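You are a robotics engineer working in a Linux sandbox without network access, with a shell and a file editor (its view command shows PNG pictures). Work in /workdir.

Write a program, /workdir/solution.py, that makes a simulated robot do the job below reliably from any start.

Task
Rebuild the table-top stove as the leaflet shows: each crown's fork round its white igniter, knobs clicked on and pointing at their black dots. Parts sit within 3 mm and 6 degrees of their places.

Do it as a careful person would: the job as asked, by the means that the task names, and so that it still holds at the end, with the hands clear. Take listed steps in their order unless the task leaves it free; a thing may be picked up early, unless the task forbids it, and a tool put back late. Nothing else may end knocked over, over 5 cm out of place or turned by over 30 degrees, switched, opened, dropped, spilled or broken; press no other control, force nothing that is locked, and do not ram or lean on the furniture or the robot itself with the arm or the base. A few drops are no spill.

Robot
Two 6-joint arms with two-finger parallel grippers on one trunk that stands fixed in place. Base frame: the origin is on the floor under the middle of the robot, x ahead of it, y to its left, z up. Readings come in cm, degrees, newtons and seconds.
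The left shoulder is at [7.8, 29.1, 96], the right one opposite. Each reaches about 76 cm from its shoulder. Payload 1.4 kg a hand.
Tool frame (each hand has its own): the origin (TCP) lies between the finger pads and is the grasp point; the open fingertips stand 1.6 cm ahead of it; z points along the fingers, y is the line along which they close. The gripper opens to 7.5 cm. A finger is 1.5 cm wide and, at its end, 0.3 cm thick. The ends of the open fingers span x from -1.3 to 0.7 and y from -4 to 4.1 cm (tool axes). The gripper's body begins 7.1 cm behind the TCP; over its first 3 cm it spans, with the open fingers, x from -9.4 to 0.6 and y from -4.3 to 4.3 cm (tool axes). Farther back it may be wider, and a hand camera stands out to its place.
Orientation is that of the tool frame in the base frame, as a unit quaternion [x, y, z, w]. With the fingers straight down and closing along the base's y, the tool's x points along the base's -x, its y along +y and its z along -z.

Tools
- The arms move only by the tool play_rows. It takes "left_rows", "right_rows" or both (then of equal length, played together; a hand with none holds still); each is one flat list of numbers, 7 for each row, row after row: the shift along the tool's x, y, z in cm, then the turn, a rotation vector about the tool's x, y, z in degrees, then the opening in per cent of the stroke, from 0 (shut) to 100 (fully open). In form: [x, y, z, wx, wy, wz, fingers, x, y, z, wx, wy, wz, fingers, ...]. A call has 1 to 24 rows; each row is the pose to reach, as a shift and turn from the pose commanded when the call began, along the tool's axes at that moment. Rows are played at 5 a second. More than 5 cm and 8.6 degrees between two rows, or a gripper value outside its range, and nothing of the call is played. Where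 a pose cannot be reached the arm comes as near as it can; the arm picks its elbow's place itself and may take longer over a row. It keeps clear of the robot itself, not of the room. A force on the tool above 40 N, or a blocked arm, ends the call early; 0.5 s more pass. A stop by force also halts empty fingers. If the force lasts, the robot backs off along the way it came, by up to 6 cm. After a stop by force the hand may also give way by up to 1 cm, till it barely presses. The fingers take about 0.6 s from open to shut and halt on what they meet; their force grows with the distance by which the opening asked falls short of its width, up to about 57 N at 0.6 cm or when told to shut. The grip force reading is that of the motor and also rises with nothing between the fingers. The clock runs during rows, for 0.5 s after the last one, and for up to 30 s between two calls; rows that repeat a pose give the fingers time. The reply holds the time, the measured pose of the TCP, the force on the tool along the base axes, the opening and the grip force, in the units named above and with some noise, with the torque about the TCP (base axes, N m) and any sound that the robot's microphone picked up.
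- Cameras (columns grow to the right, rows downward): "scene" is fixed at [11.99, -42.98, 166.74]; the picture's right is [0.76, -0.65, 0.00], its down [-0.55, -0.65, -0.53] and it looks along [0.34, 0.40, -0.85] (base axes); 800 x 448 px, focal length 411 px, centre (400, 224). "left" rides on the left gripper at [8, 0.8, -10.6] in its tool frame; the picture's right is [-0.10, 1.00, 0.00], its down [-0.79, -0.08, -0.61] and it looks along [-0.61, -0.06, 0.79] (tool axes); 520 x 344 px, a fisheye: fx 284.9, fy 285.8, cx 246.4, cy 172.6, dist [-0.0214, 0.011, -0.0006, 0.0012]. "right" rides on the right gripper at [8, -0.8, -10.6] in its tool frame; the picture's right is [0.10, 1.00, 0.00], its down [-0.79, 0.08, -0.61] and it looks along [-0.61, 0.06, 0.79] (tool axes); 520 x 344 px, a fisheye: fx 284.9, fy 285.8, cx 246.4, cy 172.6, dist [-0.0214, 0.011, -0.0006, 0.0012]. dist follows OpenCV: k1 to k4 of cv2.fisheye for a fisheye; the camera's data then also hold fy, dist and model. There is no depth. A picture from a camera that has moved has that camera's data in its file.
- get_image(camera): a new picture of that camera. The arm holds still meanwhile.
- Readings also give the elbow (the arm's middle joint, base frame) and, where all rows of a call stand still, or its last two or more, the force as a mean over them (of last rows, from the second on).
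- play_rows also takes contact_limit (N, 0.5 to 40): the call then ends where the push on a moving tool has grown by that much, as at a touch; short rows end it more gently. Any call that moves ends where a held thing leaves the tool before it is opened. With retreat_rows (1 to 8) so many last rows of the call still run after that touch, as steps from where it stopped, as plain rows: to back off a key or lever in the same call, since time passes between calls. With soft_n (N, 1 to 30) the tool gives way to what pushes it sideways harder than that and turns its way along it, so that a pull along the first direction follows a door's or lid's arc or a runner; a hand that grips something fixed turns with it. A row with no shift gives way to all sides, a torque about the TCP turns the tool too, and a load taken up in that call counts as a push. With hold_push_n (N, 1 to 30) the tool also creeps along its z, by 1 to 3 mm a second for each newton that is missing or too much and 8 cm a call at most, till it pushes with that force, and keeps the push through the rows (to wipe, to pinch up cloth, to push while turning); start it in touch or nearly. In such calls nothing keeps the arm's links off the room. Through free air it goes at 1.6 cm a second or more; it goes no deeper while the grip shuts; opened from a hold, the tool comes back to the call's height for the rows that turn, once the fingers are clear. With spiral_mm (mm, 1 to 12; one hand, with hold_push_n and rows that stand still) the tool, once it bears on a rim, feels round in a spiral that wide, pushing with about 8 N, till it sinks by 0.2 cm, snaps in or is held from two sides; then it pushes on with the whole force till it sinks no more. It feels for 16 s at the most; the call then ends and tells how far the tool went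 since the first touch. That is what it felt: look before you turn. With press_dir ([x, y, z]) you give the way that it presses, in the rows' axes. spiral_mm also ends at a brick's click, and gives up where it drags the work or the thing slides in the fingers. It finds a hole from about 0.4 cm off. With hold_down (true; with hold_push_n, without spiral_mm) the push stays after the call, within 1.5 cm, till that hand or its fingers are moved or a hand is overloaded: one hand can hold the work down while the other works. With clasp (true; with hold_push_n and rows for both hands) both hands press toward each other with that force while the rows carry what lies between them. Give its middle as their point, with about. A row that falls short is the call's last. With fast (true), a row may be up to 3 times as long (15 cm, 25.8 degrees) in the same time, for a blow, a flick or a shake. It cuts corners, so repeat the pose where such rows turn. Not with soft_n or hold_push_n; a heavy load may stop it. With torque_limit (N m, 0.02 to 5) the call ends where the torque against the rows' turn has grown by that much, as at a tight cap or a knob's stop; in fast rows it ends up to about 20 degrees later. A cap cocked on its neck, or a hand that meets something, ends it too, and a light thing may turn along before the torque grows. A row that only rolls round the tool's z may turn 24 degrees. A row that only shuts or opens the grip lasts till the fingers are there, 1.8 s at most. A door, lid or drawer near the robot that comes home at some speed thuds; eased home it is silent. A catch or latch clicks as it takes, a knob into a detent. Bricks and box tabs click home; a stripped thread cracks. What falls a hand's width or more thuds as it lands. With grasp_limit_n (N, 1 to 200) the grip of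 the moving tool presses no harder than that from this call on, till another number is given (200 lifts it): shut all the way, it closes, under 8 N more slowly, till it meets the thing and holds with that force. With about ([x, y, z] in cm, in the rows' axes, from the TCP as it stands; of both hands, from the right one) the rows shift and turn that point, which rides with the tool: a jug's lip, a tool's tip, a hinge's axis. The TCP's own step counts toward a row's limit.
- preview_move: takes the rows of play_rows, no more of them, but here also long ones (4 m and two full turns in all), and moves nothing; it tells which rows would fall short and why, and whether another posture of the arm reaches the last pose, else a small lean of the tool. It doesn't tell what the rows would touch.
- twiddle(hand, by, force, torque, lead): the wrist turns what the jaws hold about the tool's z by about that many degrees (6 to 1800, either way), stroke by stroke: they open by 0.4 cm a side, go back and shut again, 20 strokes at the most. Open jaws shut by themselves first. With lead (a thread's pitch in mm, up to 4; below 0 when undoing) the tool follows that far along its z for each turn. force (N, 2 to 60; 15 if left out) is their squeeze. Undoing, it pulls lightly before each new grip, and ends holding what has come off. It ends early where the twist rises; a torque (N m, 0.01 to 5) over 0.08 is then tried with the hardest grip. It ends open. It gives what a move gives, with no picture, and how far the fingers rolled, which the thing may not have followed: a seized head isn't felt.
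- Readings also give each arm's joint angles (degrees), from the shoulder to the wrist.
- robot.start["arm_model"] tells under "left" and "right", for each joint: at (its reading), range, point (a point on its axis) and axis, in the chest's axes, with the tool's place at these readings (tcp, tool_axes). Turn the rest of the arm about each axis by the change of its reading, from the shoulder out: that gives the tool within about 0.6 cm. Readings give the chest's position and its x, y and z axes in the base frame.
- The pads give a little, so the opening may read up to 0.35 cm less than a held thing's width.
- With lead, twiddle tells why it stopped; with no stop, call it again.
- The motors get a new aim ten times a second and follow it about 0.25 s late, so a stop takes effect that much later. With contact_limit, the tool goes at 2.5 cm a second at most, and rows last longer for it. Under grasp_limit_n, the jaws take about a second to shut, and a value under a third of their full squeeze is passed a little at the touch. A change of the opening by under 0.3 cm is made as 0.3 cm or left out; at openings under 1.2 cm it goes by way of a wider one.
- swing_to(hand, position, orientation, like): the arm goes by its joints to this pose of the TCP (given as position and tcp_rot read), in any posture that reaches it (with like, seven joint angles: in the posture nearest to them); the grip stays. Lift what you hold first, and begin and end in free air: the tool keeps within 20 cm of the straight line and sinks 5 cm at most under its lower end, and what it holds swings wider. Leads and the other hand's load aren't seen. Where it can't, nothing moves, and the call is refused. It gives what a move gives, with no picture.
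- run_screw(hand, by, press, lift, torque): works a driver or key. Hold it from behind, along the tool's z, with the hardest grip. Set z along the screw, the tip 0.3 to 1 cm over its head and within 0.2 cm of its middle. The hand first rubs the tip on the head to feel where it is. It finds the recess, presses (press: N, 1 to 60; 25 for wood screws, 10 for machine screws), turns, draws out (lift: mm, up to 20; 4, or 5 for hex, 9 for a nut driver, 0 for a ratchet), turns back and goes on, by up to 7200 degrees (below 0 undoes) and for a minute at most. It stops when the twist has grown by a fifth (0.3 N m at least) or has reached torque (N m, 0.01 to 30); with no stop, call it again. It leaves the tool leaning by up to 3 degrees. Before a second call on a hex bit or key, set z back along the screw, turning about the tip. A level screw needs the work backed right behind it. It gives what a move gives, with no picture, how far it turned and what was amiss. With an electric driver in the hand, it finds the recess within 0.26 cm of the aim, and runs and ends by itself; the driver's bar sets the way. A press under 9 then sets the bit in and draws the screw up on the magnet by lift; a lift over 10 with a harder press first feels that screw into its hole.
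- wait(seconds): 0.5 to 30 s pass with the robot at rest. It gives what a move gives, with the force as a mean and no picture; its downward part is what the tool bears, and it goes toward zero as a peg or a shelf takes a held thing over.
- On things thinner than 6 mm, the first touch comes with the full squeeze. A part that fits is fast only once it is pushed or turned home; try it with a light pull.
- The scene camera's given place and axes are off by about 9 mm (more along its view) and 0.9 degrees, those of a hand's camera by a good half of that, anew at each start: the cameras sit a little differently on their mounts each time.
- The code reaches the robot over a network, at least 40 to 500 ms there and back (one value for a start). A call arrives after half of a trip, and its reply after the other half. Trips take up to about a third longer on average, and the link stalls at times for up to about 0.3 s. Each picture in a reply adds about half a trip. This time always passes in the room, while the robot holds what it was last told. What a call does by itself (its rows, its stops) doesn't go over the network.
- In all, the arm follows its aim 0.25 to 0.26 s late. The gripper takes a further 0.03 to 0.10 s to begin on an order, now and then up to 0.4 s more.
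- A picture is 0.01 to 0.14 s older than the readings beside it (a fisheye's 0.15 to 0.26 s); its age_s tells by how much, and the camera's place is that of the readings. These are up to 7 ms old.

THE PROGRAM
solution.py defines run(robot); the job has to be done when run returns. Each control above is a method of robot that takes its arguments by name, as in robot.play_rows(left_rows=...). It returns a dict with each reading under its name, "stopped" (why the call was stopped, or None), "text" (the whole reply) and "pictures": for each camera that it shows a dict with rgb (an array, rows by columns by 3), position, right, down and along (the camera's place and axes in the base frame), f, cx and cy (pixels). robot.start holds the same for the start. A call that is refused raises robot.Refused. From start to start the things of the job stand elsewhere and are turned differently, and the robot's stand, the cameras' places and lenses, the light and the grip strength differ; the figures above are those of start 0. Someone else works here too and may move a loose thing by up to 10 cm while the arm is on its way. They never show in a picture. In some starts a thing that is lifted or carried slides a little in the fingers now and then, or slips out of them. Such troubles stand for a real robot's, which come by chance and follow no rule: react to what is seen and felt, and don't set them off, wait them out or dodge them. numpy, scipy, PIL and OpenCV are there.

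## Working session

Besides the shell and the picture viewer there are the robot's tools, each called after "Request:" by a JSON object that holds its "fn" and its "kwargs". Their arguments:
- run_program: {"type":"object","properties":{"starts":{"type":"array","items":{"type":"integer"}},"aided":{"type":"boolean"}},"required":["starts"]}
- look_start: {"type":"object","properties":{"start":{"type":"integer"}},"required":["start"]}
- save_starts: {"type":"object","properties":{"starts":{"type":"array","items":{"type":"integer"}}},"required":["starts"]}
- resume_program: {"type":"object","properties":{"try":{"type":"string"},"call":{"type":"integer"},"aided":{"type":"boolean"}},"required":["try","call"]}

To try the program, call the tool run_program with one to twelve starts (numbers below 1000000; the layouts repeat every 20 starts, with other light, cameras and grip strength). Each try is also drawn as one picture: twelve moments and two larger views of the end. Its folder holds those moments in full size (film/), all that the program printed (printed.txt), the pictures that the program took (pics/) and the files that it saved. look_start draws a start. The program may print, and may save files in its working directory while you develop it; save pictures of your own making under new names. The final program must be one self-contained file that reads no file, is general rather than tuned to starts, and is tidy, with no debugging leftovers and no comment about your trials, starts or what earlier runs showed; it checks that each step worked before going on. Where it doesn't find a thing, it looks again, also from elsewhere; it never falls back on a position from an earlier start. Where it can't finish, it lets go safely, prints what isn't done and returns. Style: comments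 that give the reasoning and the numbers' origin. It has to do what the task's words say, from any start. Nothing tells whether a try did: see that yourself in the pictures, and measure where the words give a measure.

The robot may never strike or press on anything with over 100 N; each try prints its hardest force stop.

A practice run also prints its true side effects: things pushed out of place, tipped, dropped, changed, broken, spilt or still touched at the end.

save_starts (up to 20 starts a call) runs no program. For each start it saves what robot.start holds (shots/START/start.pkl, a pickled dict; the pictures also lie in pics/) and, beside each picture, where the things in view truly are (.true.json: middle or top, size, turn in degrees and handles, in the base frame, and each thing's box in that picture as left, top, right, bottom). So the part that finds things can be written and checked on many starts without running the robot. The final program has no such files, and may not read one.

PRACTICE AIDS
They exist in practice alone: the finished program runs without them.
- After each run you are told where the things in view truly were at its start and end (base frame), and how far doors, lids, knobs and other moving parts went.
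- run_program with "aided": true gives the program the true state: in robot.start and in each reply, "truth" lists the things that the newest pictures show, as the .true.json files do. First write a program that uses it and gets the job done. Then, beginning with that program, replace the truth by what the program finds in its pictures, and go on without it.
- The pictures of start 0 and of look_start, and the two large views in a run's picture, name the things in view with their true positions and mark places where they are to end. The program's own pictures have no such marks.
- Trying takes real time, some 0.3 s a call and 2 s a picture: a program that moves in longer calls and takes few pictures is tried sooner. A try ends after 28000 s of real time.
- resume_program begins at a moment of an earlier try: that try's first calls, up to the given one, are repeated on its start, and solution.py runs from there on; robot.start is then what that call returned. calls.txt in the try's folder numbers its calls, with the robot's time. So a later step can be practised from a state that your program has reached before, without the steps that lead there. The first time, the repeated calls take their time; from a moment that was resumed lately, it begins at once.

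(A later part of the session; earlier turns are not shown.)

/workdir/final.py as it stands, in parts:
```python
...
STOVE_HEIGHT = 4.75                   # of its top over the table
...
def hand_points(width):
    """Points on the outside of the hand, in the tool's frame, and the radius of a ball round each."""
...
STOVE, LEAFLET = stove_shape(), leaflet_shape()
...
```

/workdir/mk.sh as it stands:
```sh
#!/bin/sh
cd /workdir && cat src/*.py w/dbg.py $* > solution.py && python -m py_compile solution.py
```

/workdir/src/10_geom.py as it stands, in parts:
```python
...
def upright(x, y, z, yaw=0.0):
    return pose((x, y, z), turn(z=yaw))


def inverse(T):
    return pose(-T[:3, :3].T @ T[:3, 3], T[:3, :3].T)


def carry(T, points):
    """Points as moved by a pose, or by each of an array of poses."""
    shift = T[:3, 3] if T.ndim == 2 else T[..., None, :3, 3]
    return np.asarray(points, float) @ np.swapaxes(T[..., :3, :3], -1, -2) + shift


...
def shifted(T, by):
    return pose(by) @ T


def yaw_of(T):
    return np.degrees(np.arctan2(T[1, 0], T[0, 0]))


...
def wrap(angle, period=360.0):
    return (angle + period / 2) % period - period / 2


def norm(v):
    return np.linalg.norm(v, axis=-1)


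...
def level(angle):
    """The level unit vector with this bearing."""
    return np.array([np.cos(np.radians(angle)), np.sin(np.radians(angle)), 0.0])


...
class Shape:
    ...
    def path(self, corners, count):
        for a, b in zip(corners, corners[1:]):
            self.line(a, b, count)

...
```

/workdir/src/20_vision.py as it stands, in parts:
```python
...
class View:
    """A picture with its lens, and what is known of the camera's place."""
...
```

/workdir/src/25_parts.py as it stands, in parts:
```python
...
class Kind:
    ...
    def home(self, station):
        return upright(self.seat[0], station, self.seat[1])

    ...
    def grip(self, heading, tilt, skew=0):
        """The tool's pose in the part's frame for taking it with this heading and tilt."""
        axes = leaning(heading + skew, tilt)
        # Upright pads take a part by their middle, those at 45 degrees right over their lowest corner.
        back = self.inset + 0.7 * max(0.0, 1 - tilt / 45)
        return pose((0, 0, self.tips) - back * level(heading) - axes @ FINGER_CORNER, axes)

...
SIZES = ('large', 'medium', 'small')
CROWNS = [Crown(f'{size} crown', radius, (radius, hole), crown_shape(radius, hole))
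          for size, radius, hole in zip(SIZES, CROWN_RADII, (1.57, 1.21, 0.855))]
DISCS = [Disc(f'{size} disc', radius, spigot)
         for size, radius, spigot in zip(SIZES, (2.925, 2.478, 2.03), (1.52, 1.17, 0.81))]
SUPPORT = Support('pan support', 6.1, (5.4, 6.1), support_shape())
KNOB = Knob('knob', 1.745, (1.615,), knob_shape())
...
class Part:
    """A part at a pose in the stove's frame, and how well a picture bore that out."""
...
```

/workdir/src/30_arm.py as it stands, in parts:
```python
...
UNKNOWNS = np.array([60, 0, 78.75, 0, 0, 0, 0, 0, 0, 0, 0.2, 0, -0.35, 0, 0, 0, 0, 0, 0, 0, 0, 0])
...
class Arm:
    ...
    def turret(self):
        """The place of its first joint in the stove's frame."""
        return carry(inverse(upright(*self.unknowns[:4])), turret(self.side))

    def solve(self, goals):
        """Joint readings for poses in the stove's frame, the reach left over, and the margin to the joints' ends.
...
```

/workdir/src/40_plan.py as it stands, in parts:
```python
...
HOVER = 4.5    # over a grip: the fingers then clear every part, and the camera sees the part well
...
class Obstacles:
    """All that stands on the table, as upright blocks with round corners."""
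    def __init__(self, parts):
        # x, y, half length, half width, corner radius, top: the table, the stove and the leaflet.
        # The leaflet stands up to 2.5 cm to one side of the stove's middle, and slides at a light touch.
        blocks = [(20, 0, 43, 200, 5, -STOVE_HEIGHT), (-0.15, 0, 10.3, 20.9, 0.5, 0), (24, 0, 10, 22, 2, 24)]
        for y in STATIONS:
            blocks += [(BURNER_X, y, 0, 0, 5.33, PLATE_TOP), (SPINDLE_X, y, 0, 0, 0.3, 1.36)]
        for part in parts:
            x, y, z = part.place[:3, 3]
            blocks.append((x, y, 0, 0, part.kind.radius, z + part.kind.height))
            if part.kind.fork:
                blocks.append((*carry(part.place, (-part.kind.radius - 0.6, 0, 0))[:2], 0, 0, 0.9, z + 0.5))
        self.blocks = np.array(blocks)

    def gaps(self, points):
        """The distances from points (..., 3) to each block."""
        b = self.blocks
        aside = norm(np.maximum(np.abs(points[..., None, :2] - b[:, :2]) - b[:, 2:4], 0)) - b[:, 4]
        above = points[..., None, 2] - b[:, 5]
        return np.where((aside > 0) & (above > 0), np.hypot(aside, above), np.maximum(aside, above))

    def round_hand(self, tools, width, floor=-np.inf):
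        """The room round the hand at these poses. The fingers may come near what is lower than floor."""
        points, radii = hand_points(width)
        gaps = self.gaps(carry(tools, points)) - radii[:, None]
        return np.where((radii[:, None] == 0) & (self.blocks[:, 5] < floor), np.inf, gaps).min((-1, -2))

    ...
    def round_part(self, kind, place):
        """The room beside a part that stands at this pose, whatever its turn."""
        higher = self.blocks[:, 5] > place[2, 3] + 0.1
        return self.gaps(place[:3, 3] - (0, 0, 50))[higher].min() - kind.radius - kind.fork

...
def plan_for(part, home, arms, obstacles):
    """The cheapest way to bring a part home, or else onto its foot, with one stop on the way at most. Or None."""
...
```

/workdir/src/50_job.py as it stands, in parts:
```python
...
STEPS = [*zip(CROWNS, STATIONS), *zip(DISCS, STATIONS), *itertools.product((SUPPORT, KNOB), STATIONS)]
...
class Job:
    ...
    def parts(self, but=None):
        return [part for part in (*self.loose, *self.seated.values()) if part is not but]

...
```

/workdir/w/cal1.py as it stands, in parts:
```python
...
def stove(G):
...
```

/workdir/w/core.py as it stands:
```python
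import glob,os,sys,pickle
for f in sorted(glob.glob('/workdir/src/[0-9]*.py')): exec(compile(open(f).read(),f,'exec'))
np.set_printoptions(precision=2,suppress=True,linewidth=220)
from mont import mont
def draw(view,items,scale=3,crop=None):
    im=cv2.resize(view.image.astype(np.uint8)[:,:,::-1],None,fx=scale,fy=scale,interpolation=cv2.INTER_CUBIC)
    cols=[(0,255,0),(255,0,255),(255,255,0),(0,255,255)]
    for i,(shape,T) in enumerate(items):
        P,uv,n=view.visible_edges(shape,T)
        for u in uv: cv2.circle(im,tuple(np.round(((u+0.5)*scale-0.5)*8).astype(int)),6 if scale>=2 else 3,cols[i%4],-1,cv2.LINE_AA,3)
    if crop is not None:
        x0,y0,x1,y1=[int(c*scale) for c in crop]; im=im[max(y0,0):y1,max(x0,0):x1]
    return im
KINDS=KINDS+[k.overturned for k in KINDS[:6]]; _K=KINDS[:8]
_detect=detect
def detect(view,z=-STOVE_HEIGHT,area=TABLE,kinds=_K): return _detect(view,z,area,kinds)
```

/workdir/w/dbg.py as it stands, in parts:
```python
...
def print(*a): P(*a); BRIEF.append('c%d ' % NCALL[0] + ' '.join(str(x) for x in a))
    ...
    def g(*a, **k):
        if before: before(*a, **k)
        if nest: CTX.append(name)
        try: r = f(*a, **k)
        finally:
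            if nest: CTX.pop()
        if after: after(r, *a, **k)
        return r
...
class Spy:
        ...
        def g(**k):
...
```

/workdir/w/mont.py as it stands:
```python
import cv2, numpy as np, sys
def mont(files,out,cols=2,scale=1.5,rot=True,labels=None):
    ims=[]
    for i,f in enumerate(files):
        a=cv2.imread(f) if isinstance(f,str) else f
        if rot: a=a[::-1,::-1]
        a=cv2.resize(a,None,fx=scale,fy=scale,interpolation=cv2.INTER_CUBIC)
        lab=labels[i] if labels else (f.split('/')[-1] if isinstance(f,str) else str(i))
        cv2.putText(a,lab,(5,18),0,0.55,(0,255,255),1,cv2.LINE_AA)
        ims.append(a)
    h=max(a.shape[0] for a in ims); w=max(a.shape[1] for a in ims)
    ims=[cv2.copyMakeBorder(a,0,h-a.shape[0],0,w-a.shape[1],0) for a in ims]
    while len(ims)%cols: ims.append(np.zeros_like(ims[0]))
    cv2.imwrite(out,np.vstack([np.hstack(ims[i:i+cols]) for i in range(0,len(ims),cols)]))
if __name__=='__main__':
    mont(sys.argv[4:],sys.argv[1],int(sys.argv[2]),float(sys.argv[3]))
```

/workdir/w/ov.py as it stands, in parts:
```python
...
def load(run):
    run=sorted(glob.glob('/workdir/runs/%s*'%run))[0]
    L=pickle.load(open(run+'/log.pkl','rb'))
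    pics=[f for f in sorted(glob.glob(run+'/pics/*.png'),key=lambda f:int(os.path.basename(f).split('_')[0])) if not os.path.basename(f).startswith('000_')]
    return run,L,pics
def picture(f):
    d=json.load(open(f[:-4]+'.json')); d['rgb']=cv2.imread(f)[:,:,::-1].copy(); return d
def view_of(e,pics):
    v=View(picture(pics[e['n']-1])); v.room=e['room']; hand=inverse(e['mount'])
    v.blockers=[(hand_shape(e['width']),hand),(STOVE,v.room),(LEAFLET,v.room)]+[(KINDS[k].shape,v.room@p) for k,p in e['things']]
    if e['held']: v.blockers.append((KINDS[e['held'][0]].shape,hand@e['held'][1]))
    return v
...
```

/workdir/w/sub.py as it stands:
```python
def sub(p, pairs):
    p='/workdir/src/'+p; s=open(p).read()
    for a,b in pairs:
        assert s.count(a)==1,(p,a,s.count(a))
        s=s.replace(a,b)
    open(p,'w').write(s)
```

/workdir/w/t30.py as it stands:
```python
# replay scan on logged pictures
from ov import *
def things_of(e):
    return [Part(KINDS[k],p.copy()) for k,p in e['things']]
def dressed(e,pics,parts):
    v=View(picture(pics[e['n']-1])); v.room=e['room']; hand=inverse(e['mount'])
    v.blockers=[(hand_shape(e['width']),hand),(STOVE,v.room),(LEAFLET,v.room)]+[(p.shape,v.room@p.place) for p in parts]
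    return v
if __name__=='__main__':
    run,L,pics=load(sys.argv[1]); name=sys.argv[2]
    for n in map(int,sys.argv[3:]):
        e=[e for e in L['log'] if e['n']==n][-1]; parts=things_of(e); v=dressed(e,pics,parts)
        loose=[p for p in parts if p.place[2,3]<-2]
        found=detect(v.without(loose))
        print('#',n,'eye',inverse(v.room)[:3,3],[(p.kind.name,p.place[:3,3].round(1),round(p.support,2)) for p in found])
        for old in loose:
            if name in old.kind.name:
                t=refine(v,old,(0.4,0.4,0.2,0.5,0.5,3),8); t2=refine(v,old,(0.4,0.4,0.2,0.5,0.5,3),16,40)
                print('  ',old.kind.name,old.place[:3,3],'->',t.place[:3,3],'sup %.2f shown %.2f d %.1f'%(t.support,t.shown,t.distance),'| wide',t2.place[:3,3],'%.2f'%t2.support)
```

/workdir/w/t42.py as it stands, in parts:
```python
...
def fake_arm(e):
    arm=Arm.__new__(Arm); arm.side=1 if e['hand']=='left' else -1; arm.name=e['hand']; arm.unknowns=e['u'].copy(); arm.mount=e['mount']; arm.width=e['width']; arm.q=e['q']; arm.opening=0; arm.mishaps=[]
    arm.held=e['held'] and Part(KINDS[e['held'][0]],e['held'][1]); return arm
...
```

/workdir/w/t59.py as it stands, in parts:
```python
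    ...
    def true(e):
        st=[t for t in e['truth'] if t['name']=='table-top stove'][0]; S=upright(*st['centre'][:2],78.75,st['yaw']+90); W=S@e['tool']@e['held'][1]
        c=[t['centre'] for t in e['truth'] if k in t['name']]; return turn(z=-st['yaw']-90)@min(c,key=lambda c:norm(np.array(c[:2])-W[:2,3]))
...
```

```bash
cd /workdir/w && sed -n 1,14p t42.py; cat > t73.py <<'EOF'
from t42 import *
run,L,pics=load('028_start21'); eR=[x for x in L['log'] if x['hand']=='right' and x['call']<380][-1]
arm=fake_arm(eR); parts=things_of(eR); p=[q for q in parts if q.kind is SUPPORT and q.place[0,3]>15][0]; ob=Obstacles([q for q in parts if q is not p])
print(p.place[:3,3],yaw_of(p.place),arm.unknowns.round(1),arm.turret())
for h in (45,135,225,315):
  for skew in (0,-15,15,-30,30,-45,45):
    head=wrap(yaw_of(p.place)+h+skew)
    if abs(head)>50: continue
    out=[]
    for t in (50,56,60,64,70):
        T=p.level()@SUPPORT.grip(h,t,skew); q,sp,m=arm.solve(T); _,sp2,m2=arm.solve(shifted(T,(0,0,HOVER)))
        out.append('t%d sp %.1f/%.1f m %.0f room %.1f'%(t,sp,sp2,min(m,m2),ob.round_hand(T,3.0,p.place[2,3]+0.6)))
    print('bar %.0f skew %d'%(wrap(yaw_of(p.place)+h),skew),' | '.join(out))
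EOF
python t73.py
```

```text
from t30 import *
def fake_arm(e):
    arm=Arm.__new__(Arm); arm.side=1 if e['hand']=='left' else -1; arm.name=e['hand']; arm.unknowns=e['u'].copy(); arm.mount=e['mount']; arm.width=e['width']; arm.q=e['q']; arm.opening=0; arm.mishaps=[]
    arm.held=e['held'] and Part(KINDS[e['held'][0]],e['held'][1]); return arm
if __name__=='__main__':
  for r,n,c0 in (('016_start13',93,403),('016_start17',92,409),('016_start15',94,423)):
    run,L,pics=load(r); e=[e for e in L['log'] if e['n']==n][-1]; arm=fake_arm(e); arm.held.place=e['taken']
    start=[c for c in L['calls'] if c['call']==c0][0]['q']; q=[c for c in L['calls'] if c['call']==c0+1][0]['q']; ob=Obstacles(things_of(e))
    print(r,start,q)
    for arch in (0,3,6,10,15,22):
        curve=lambda s: start+s*(q-start)+arch*(1-(2*s-1)**4)*np.array([0,-1,0,0.7,0,0])
        tools=np.array([arm.tool(curve(s)) for s in np.linspace(0,1,31)])
        rh=ob.round_hand(tools,0.67); rl=ob.round_load(arm.held,tools); room=np.minimum(rh,rl)
        ends=[room[i]-0.3+0.2*norm(tools[:,:2,3]-tools[i,:2,3]) for i in (0,-1)]
[ 18.68 -31.59  -4.83] 11.13902444314324 [58.7 -7.6 78.6  0.8  0.3  0.   0.8  0.8  1.2  0.4  0.2  0.  -0.4  0.1 -0.3  0.1 -0.1  0.1 -0.  -0.  -0.   0.5] [-53.04 -21.65  17.44]
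bar 56 skew -15 t50 sp -7.5/-7.8 m -1 room 3.2 | t56 sp -6.1/-6.4 m -1 room 1.5 | t60 sp -5.3/-5.4 m -1 room 0.4 | t64 sp -4.5/-4.6 m -1 room -0.7 | t70 sp -3.4/-3.3 m -1 room -2.3
bar 56 skew -30 t50 sp -4.3/-4.6 m -1 room 3.2 | t56 sp -2.6/-2.8 m -1 room 1.5 | t60 sp -1.6/-1.7 m -1 room 0.4 | t64 sp -0.7/-0.6 m -1 room -0.7 | t70 sp 0.5/0.7 m 15 room -2.3
bar 56 skew -45 t50 sp -2.2/-2.5 m -1 room 3.2 | t56 sp -0.3/-0.4 m -1 room 1.5 | t60 sp 0.8/0.8 m 20 room 0.4 | t64 sp 1.8/1.9 m 30 room -0.7 | t70 sp 3.1/3.4 m 39 room -2.3
bar -34 skew 0 t50 sp -0.4/-0.7 m -1 room -2.7 | t56 sp 1.4/1.3 m 25 room -2.7 | t60 sp 2.5/2.5 m 35 room -2.4 | t64 sp 3.5/3.6 m 41 room -2.8 | t70 sp 4.7/5.0 m 45 room -2.3
bar -34 skew -15 t50 sp -2.9/-3.2 m -1 room -4.4 | t56 sp -1.3/-1.5 m -1 room -4.5 | t60 sp -0.3/-0.4 m -1 room -4.5 | t64 sp 0.5/0.6 m 16 room -4.4 | t70 sp 1.7/1.9 m 28 room -4.2
bar -34 skew 15 t50 sp 1.0/0.7 m 18 room -1.6 | t56 sp 2.9/2.8 m 37 room -1.9 | t60 sp 4.1/4.1 m 45 room -1.8 | t64 sp 5.1/5.3 m 49 room -1.3 | t70 sp 6.4/6.8 m 49 room -2.3
bar -34 skew 30 t50 sp 1.3/1.1 m 22 room -1.3 | t56 sp 3.3/3.2 m 40 room -0.9 | t60 sp 4.5/4.5 m 48 room -0.3 | t64 sp 5.6/5.7 m 49 room -0.7 | t70 sp 6.9/7.2 m 49 room -2.3
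bar -34 skew 45 t50 sp 0.6/0.3 m 12 room -0.5 | t56 sp 2.5/2.4 m 35 room 0.5 | t60 sp 3.7/3.7 m 43 room 0.4 | t64 sp 4.7/4.9 m 48 room -0.7 | t70 sp 6.0/6.3 m 48 room -2.3
```

```bash
cd /workdir/w && cat t50.py | head -20; cat >> t73.py <<'EOF'
print()
for skew,t in ((15,50),(30,50),(30,56)):
    T=p.level()@SUPPORT.grip(315,t,skew); pts,rad=hand_points(3.0); g=ob.gaps(carry(T,pts))-rad[:,None]; g=np.where((rad[:,None]==0)&(ob.blocks[:,5]<p.place[2,3]+0.6),np.inf,g)
    for b in np.argsort(g.min(0))[:3]: i=g[:,b].argmin(); print(skew,t,ob.blocks[b].round(1),'%.1f'%g[i,b],pts[i],rad[i],carry(T,pts[i]))
import json
for s in range(20):
    P={}
    for k in (s,s+20):
        for f in sorted(glob.glob('/workdir/shots/%d/pics/*.true.json'%k)):
            for t in json.load(open(f))['things']: P[t['name']]=t
    st=P['table-top stove']; W=inverse(upright(*st['centre'][:2],78.75,st['yaw']+90))
    print(s,[(carry(W,t['centre']).round(1),t['size'],round(t['yaw']-st['yaw']),t['tilt']) for n,t in P.items() if 'leaf' in n])
EOF
python t73.py | tail -31 | cut -c1-200
```

```text
# the leaflet's true place over time
import glob,pickle,sys,os,numpy as np
for pat in sys.argv[1:]:
  for r in sorted(glob.glob(f'/workdir/runs/{pat}*/log.pkl')):
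    L=pickle.load(open(r,'rb')); seq=[]; st=None
    for e in [dict(n=0,ctx=[],truth=L.get('truth'),held=None)]+L['log']:
        for t in e.get('truth') or []:
            if t['name']=='table-top stove': st=t
            if 'leaf' in t['name']:
                k=(tuple(t['centre'][:2]),t['yaw'])
                if not seq or seq[-1][0]!=k: seq.append([k,e['n'],e['n'],e['ctx'][:1]])
                else: seq[-1][2]=e['n']
    print(r.split('/')[-2],st and (st['centre'][:2],st['yaw']),' -> '.join('%s %.0f #%d-%d'%(k[0],k[1],a,b) for k,a,b,c in seq))
bar -34 skew 45 t50 sp 0.6/0.3 m 12 room -0.5 | t56 sp 2.5/2.4 m 35 room 0.5 | t60 sp 3.7/3.7 m 43 room 0.4 | t64 sp 4.7/4.9 m 48 room -0.7 | t70 sp 6.0/6.3 m 48 room -2.3

15 50 [24.  0. 10. 22.  2. 24.] -1.6 [-4.   4.7 -7.4] 1.5 [ 12.52 -23.21   7.12]
15 50 [-0.2  0.  10.3 20.9  0.5  0. ] 0.1 [  8.9   0.8 -11.8] 1.65 [  0.22 -23.13   0.06]
15 50 [  3.  -14.    0.    0.    6.1   4.2] 1.8 [  8.9   0.8 -11.8] 1.65 [  0.22 -23.13   0.06]
30 50 [24.  0. 10. 22.  2. 24.] -1.3 [-7.9  4.7 -7.4] 1.5 [ 13.62 -24.13  10.1 ]
30 50 [ 20.    0.   43.  200.    5.   -4.8] 3.2 [  8.9  -0.8 -11.8] 1.65 [ -0.89 -28.67   0.06]
30 50 [-0.2  0.  10.3 20.9  0.5  0. ] 3.6 [-0.6  4.7 -7.4] 1.5 [  8.94 -23.82   4.51]
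30 56 [24.  0. 10. 22.  2. 24.] -0.9 [-7.9  4.7 -7.4] 1.5 [ 12.34 -24.05   9.89]
30 56 [ 20.    0.   43.  200.    5.   -4.8] 1.5 [  8.9  -0.8 -11.8] 1.65 [ -1.04 -28.66  -1.58]
30 56 [-0.2  0.  10.3 20.9  0.5  0. ] 3.0 [-0.6  4.7 -7.4] 1.5 [  8.27 -23.77   3.84]
0 []
1 []
2 []
3 []
4 []
5 []
6 []
7 []
8 []
9 []
10 []
11 []
12 []
13 []
14 []
15 []
16 []
17 []
18 []
19 []
```

```bash
cd /workdir/w && cat > t74.py <<'EOF'
from core import *
seen={}
for r in sorted(glob.glob('/workdir/runs/0[12]*/log.pkl')):
    s=int(r.split('start')[1].split('/')[0])%20
    if s in seen: continue
    try: L=pickle.load(open(r,'rb'))
    except Exception: continue
    st=None
    for e in [dict(truth=L.get('truth'))]+L['log']:
        for t in e.get('truth') or []:
            if t['name']=='table-top stove': st=t
            if 'leaf' in t['name'] and st and s not in seen:
                W=inverse(upright(*st['centre'][:2],78.75,st['yaw']+90)); seen[s]=(carry(W,t['centre']).round(1),t['size'],round(t['yaw']-st['yaw']),t['tilt'],t['foot_top_z'])
for s in sorted(seen): print(s,*seen[s])
EOF
python t74.py; python - <<'EOF'
from ov import *
run,L,pics=load('028_start21'); ims=[]
for n in (4,5,10):
    e=[e for e in L['log'] if e['n']==n][-1]; v=view_of(e,pics)
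    s=Shape(); s.path([(15,-21,-4.75),(25,-21,21),(25,21,21),(15,21,-4.75),(15,-21,-4.75),(34,-21,-4.75),(25,-21,21)],40)
    v.blockers=v.blockers[:2]; ims.append(draw(v,[(s,v.room)],1.25)[::-1,::-1])
v=View(picture(glob.glob(run+'/pics/000_scene.png')[0])); e=L['log'][3]; u=e['u']; v.room=inverse(v.told)@upright(*u[:4]); ims.append(draw(v,[(s,v.room),(STOVE,v.room)],2.5,(380,100,640,272)))
cv2.imwrite('a.png',np.vstack([np.hstack(ims[:2]),np.hstack(ims[2:])]))
EOF
```

```text
0 [22.9 -1.1  8.5] [42.0, 19.3, 26.5] -1 0 [74.0, 100.5]
1 [24.7 -0.8  8.5] [42.0, 19.3, 26.5] -1 0 [74.0, 100.5]
2 [22.8 -0.9  8.5] [42.0, 19.3, 26.5] 1 0 [74.0, 100.5]
3 [24.   0.4  8.5] [42.0, 19.3, 26.5] -1 0 [74.0, 100.5]
4 [23.   1.1  8.5] [42.0, 19.3, 26.5] 2 0 [74.0, 100.5]
5 [22.7  2.4  8.5] [42.0, 19.3, 26.5] -1 0 [74.0, 100.5]
6 [23.1  0.1  8.5] [42.0, 19.3, 26.5] 1 0 [74.0, 100.5]
7 [24.1  2.1  8.5] [42.0, 19.3, 26.5] -1 0 [74.0, 100.5]
8 [23.2  1.1  8.5] [42.0, 19.3, 26.5] 0 0 [74.0, 100.5]
9 [23.3  0.   8.5] [42.0, 19.3, 26.5] 1 0 [74.0, 100.5]
10 [23.1  1.6  8.5] [42.0, 19.3, 26.5] 3 0 [74.0, 100.5]
11 [23.   0.5  8.5] [42.0, 19.3, 26.5] 1 0 [74.0, 100.5]
12 [24.4  0.   8.5] [42.0, 19.3, 26.5] 0 0 [74.0, 100.5]
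13 [23.3 -0.9  8.5] [42.0, 19.3, 26.5] -1 0 [74.0, 100.5]
14 [23.5 -0.6  8.5] [42.0, 19.3, 26.5] 1 0 [74.0, 100.5]
15 [23.2 -2.2  8.5] [42.0, 19.3, 26.5] 2 0 [74.0, 100.5]
16 [22.9  2.9  8.5] [42.0, 19.3, 26.5] 1 0 [74.0, 100.5]
17 [24.  -0.4  8.5] [42.0, 19.3, 26.5] -3 0 [74.0, 100.5]
18 [24.4  2.1  8.5] [42.0, 19.3, 26.5] 2 0 [74.0, 100.5]
19 [24.3  2.1  8.5] [42.0, 19.3, 26.5] 2 0 [74.0, 100.5]
```

View /workdir/w/a.png

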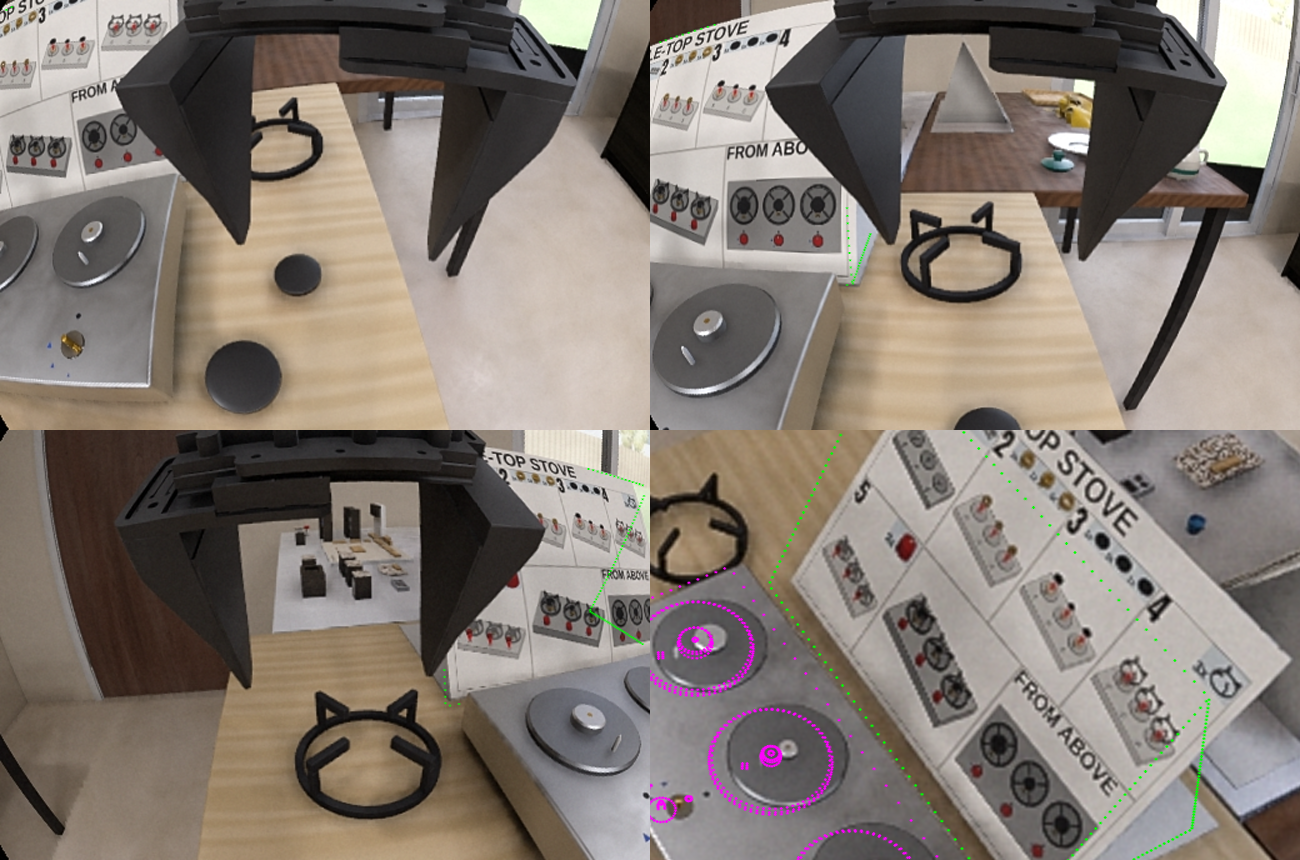

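```bash
cd /workdir/w && python - <<'EOF'
from sub import sub
sub('40_plan.py',[("""        # x, y, half length, half width, corner radius, top: the table, the stove and the leaflet.
        # The leaflet stands up to 2.5 cm to one side of the stove's middle, and slides at a light touch.
        blocks = [(20, 0, 43, 200, 5, -STOVE_HEIGHT), (-0.15, 0, 10.3, 20.9, 0.5, 0), (24, 0, 10, 22, 2, 24)]
""","""        # x, y, half length, half width, corner radius, top: first the table and the stove.
        blocks = [(20, 0, 43, 200, 5, -STOVE_HEIGHT), (-0.15, 0, 10.3, 20.9, 0.5, 0)]
        # The leaflet leans back by 1 in 2 and slides at a light touch, so it gets 3 cm to spare on each side.
        blocks += [(24 + (top - 1) / 2, 0, 10, 22, 2, top) for top in (1, 7, 13, 23)]
""")])
EOF
sed -i 's/(top - 1) \/ 2, 0, 10, 22, 2, top) for top in (1, 7, 13, 23)\]/rise \/ 2, 0, 10, 22, 2, rise + 1) for rise in (0, 6, 12, 18, 24)]/' ../src/40_plan.py; grep -n "rise / 2" ../src/40_plan.py
cat > t75.py <<'EOF'
# play every layout through the planner with random arm errors
from core import *
import json,time
def layouts():
    if os.path.exists('layouts.pkl'): return pickle.load(open('layouts.pkl','rb'))
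    out={}
    for s in range(20):
        T=[]
        for k in (s,s+20):
            for f in sorted(glob.glob('/workdir/shots/%d/pics/*.true.json'%k)): T+=json.load(open(f))['things']
        for r in sorted(glob.glob('/workdir/runs/0[12]*_start%d/log.pkl'%s)):
            if r.split('/')[-2][:3] in ('015','017','018','020','021','024','025','026'): continue
            try: L=pickle.load(open(r,'rb'))
            except Exception: continue
            for e in L['log'][:10]: T+=e.get('truth') or []
        P=[]
        for t in T:
            if 'leaf' not in t['name'] and not any(q['name']==t['name'] and (norm(np.array(q['centre'])-t['centre'])<1 or t['name'] not in('pan support','red stove knob') or sum(x['name']==t['name'] for x in P)>=3) for q in P): P.append(t)
        out[s]=[t for t in P if any(w in t['name'] for w in ('burner','support','stove'))]
    pickle.dump(out,open('layouts.pkl','wb')); return out
def kind_of(n):
    if 'support' in n: return SUPPORT
    if 'knob' in n: return KNOB
    return (CROWNS if 'crown' in n else DISCS)[SIZES.index(n.split()[0])]
def scene(P,rng,sd=0.8):
    st=[t for t in P if t['name']=='table-top stove'][0]; u=[*st['centre'][:2],78.75,st['yaw']+90]; W=inverse(upright(*u)); parts=[]
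    for t in P:
        if t is st: continue
        k=kind_of(t['name']); yaw=t['yaw']-st['yaw']; c=carry(W,t['centre'])+(0.6*level(yaw) if k.fork else 0)
        parts.append(Part(k,upright(c[0],c[1],-4.75,yaw)))
    arms=[]
    for side in (1,-1):
        a=Arm.__new__(Arm); a.side=side; a.name='left' if side>0 else 'right'; a.mishaps=[]; a.unknowns=UNKNOWNS.astype(float); a.unknowns[:4]=u+rng.normal(0,1,4)*(0.6,0.4,0.3,0.4); a.unknowns[4:10]=rng.normal(0,sd,6); arms.append(a)
    return parts,arms
def play(parts,arms):
    seated=[]; moves=0; worst=0; fails=[]; tilt=0
    for kind,y in STEPS:
        for _ in range(4):
            plans=[plan_for(p,kind.home(y),arms,Obstacles([q for q in parts+seated if q is not p])) for p in parts if p.kind is kind]
            plan=min(filter(None,plans),key=lambda p:p.cost,default=None)
            if not plan: fails.append((kind.name,y,[p.place[:2,3].round() for p in parts if p.kind is kind])); break
            moves+=1; worst=max(worst,plan.cost); tilt=max(tilt,plan.tilt); plan.part.place=plan.target
            if plan.final: parts.remove(plan.part); seated.append(plan.part); break
        else: fails.append((kind.name,y,'loop'))
    return moves,round(float(worst)),int(tilt),fails
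if __name__=='__main__':
    Ls=layouts()
    for s in range(int(sys.argv[1]),20,2):
        t0=time.time(); print(s,len(Ls[s]),[play(*scene(Ls[s],np.random.default_rng(s*10+i))) for i in range(int(sys.argv[2]))],'%.0fs'%(time.time()-t0),flush=True)
EOF
python -c "from t75 import *; layouts()"; (OMP_NUM_THREADS=1 python t75.py 0 2 > o0.txt 2>&1 &) ; OMP_NUM_THREADS=1 timeout 560 python t75.py 1 2 > o1.txt 2>&1; cat o0.txt o1.txt
```

```text
24:        blocks += [(24 + rise / 2, 0, 10, 22, 2, rise + 1) for rise in (0, 6, 12, 18, 24)]
0 13 [(14, 11, 50, []), (14, 11, 50, [])] 12s
2 13 [(15, 10, 46, []), (15, 10, 46, [])] 19s
4 13 [(14, 10, 42, []), (14, 10, 44, [])] 16s
6 13 [(14, 10, 42, []), (13, 10, 44, [])] 18s
8 13 [(15, 12, 44, []), (15, 11, 48, [])] 12s
10 13 [(15, 14, 52, []), (14, 14, 52, [])] 9s
12 13 [(15, 15, 52, []), (15, 16, 52, [])] 16s
14 13 [(16, 12, 44, []), (15, 12, 48, [])] 16s
16 13 [(12, 7, 48, []), (12, 8, 48, [])] 6s
1 13 [(13, 13, 52, []), (15, 22, 54, [])] 21s
3 13 [(14, 11, 46, []), (14, 11, 50, [])] 11s
5 13 [(13, 13, 50, []), (14, 12, 48, [])] 8s
7 13 [(15, 15, 52, []), (15, 16, 52, [])] 13s
9 13 [(17, 41, 56, []), (17, 30, 54, [])] 20s
11 13 [(12, 8, 48, []), (12, 9, 48, [])] 15s
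13 13 [(14, 10, 50, []), (14, 10, 50, [])] 14s
15 13 [(14, 14, 50, []), (15, 13, 50, [])] 11s
17 13 [(14, 12, 52, []), (14, 12, 50, [])] 9s
19 13 [(14, 11, 48, []), (14, 11, 46, [])] 11s
```

```bash
cd /workdir/w && tail -1 o0.txt; cat > t76.py <<'EOF'
from t75 import *
Ls=layouts(); half=int(sys.argv[1]); t0=time.time(); n=0
for i in range(half,1000,2):
    if time.time()-t0>520: break
    rng=np.random.default_rng(1000+i); s=[9,1,7,12,18,10,17,13,15,5][i//2%10]
    parts,arms=scene(Ls[s],rng,1.2)
    for _ in range(3):
        p=parts[rng.integers(12)]
        for _ in range(50):
            T=shifted(p.place,rng.uniform(4,10)*level(rng.uniform(0,360))); x,y=T[:2,3]
            base=carry(upright(*arms[0].unknowns[:4]),T[:3,3])
            if Obstacles([q for q in parts if q is not p]).round_part(p.kind,T)>1 and x>-26+p.kind.radius and abs(y)<44-p.kind.radius and np.hypot(base[0]-6,abs(base[1])-30)<74: p.place=T; break
    r=play(parts,arms); n+=1
    if r[3] or r[1]>30: print(i,s,r,flush=True)
print('n',n)
EOF
(OMP_NUM_THREADS=1 python t76.py 0 > o0.txt 2>&1 &) ; OMP_NUM_THREADS=1 timeout 570 python t76.py 1 > o1.txt 2>&1; sleep 10; cat o0.txt o1.txt | cut -c1-200
```

```text
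18 13 [(13, 14, 50, []), (13, 11, 50, [])] 17s
20 9 (17, 40, 56, [])
40 9 (17, 35, 56, [])
60 9 (17, 39, 58, [])
140 9 (17, 31, 54, [])
n 80
1 9 (17, 32, 54, [])
21 9 (17, 33, 54, [])
41 9 (17, 32, 54, [])
81 9 (16, 34, 56, [])
101 9 (17, 31, 54, [])
121 9 (17, 32, 54, [])
161 9 (17, 34, 56, [])
n 81
```

```bash
cd /workdir && ./mk.sh
```

```text
(no output)
```

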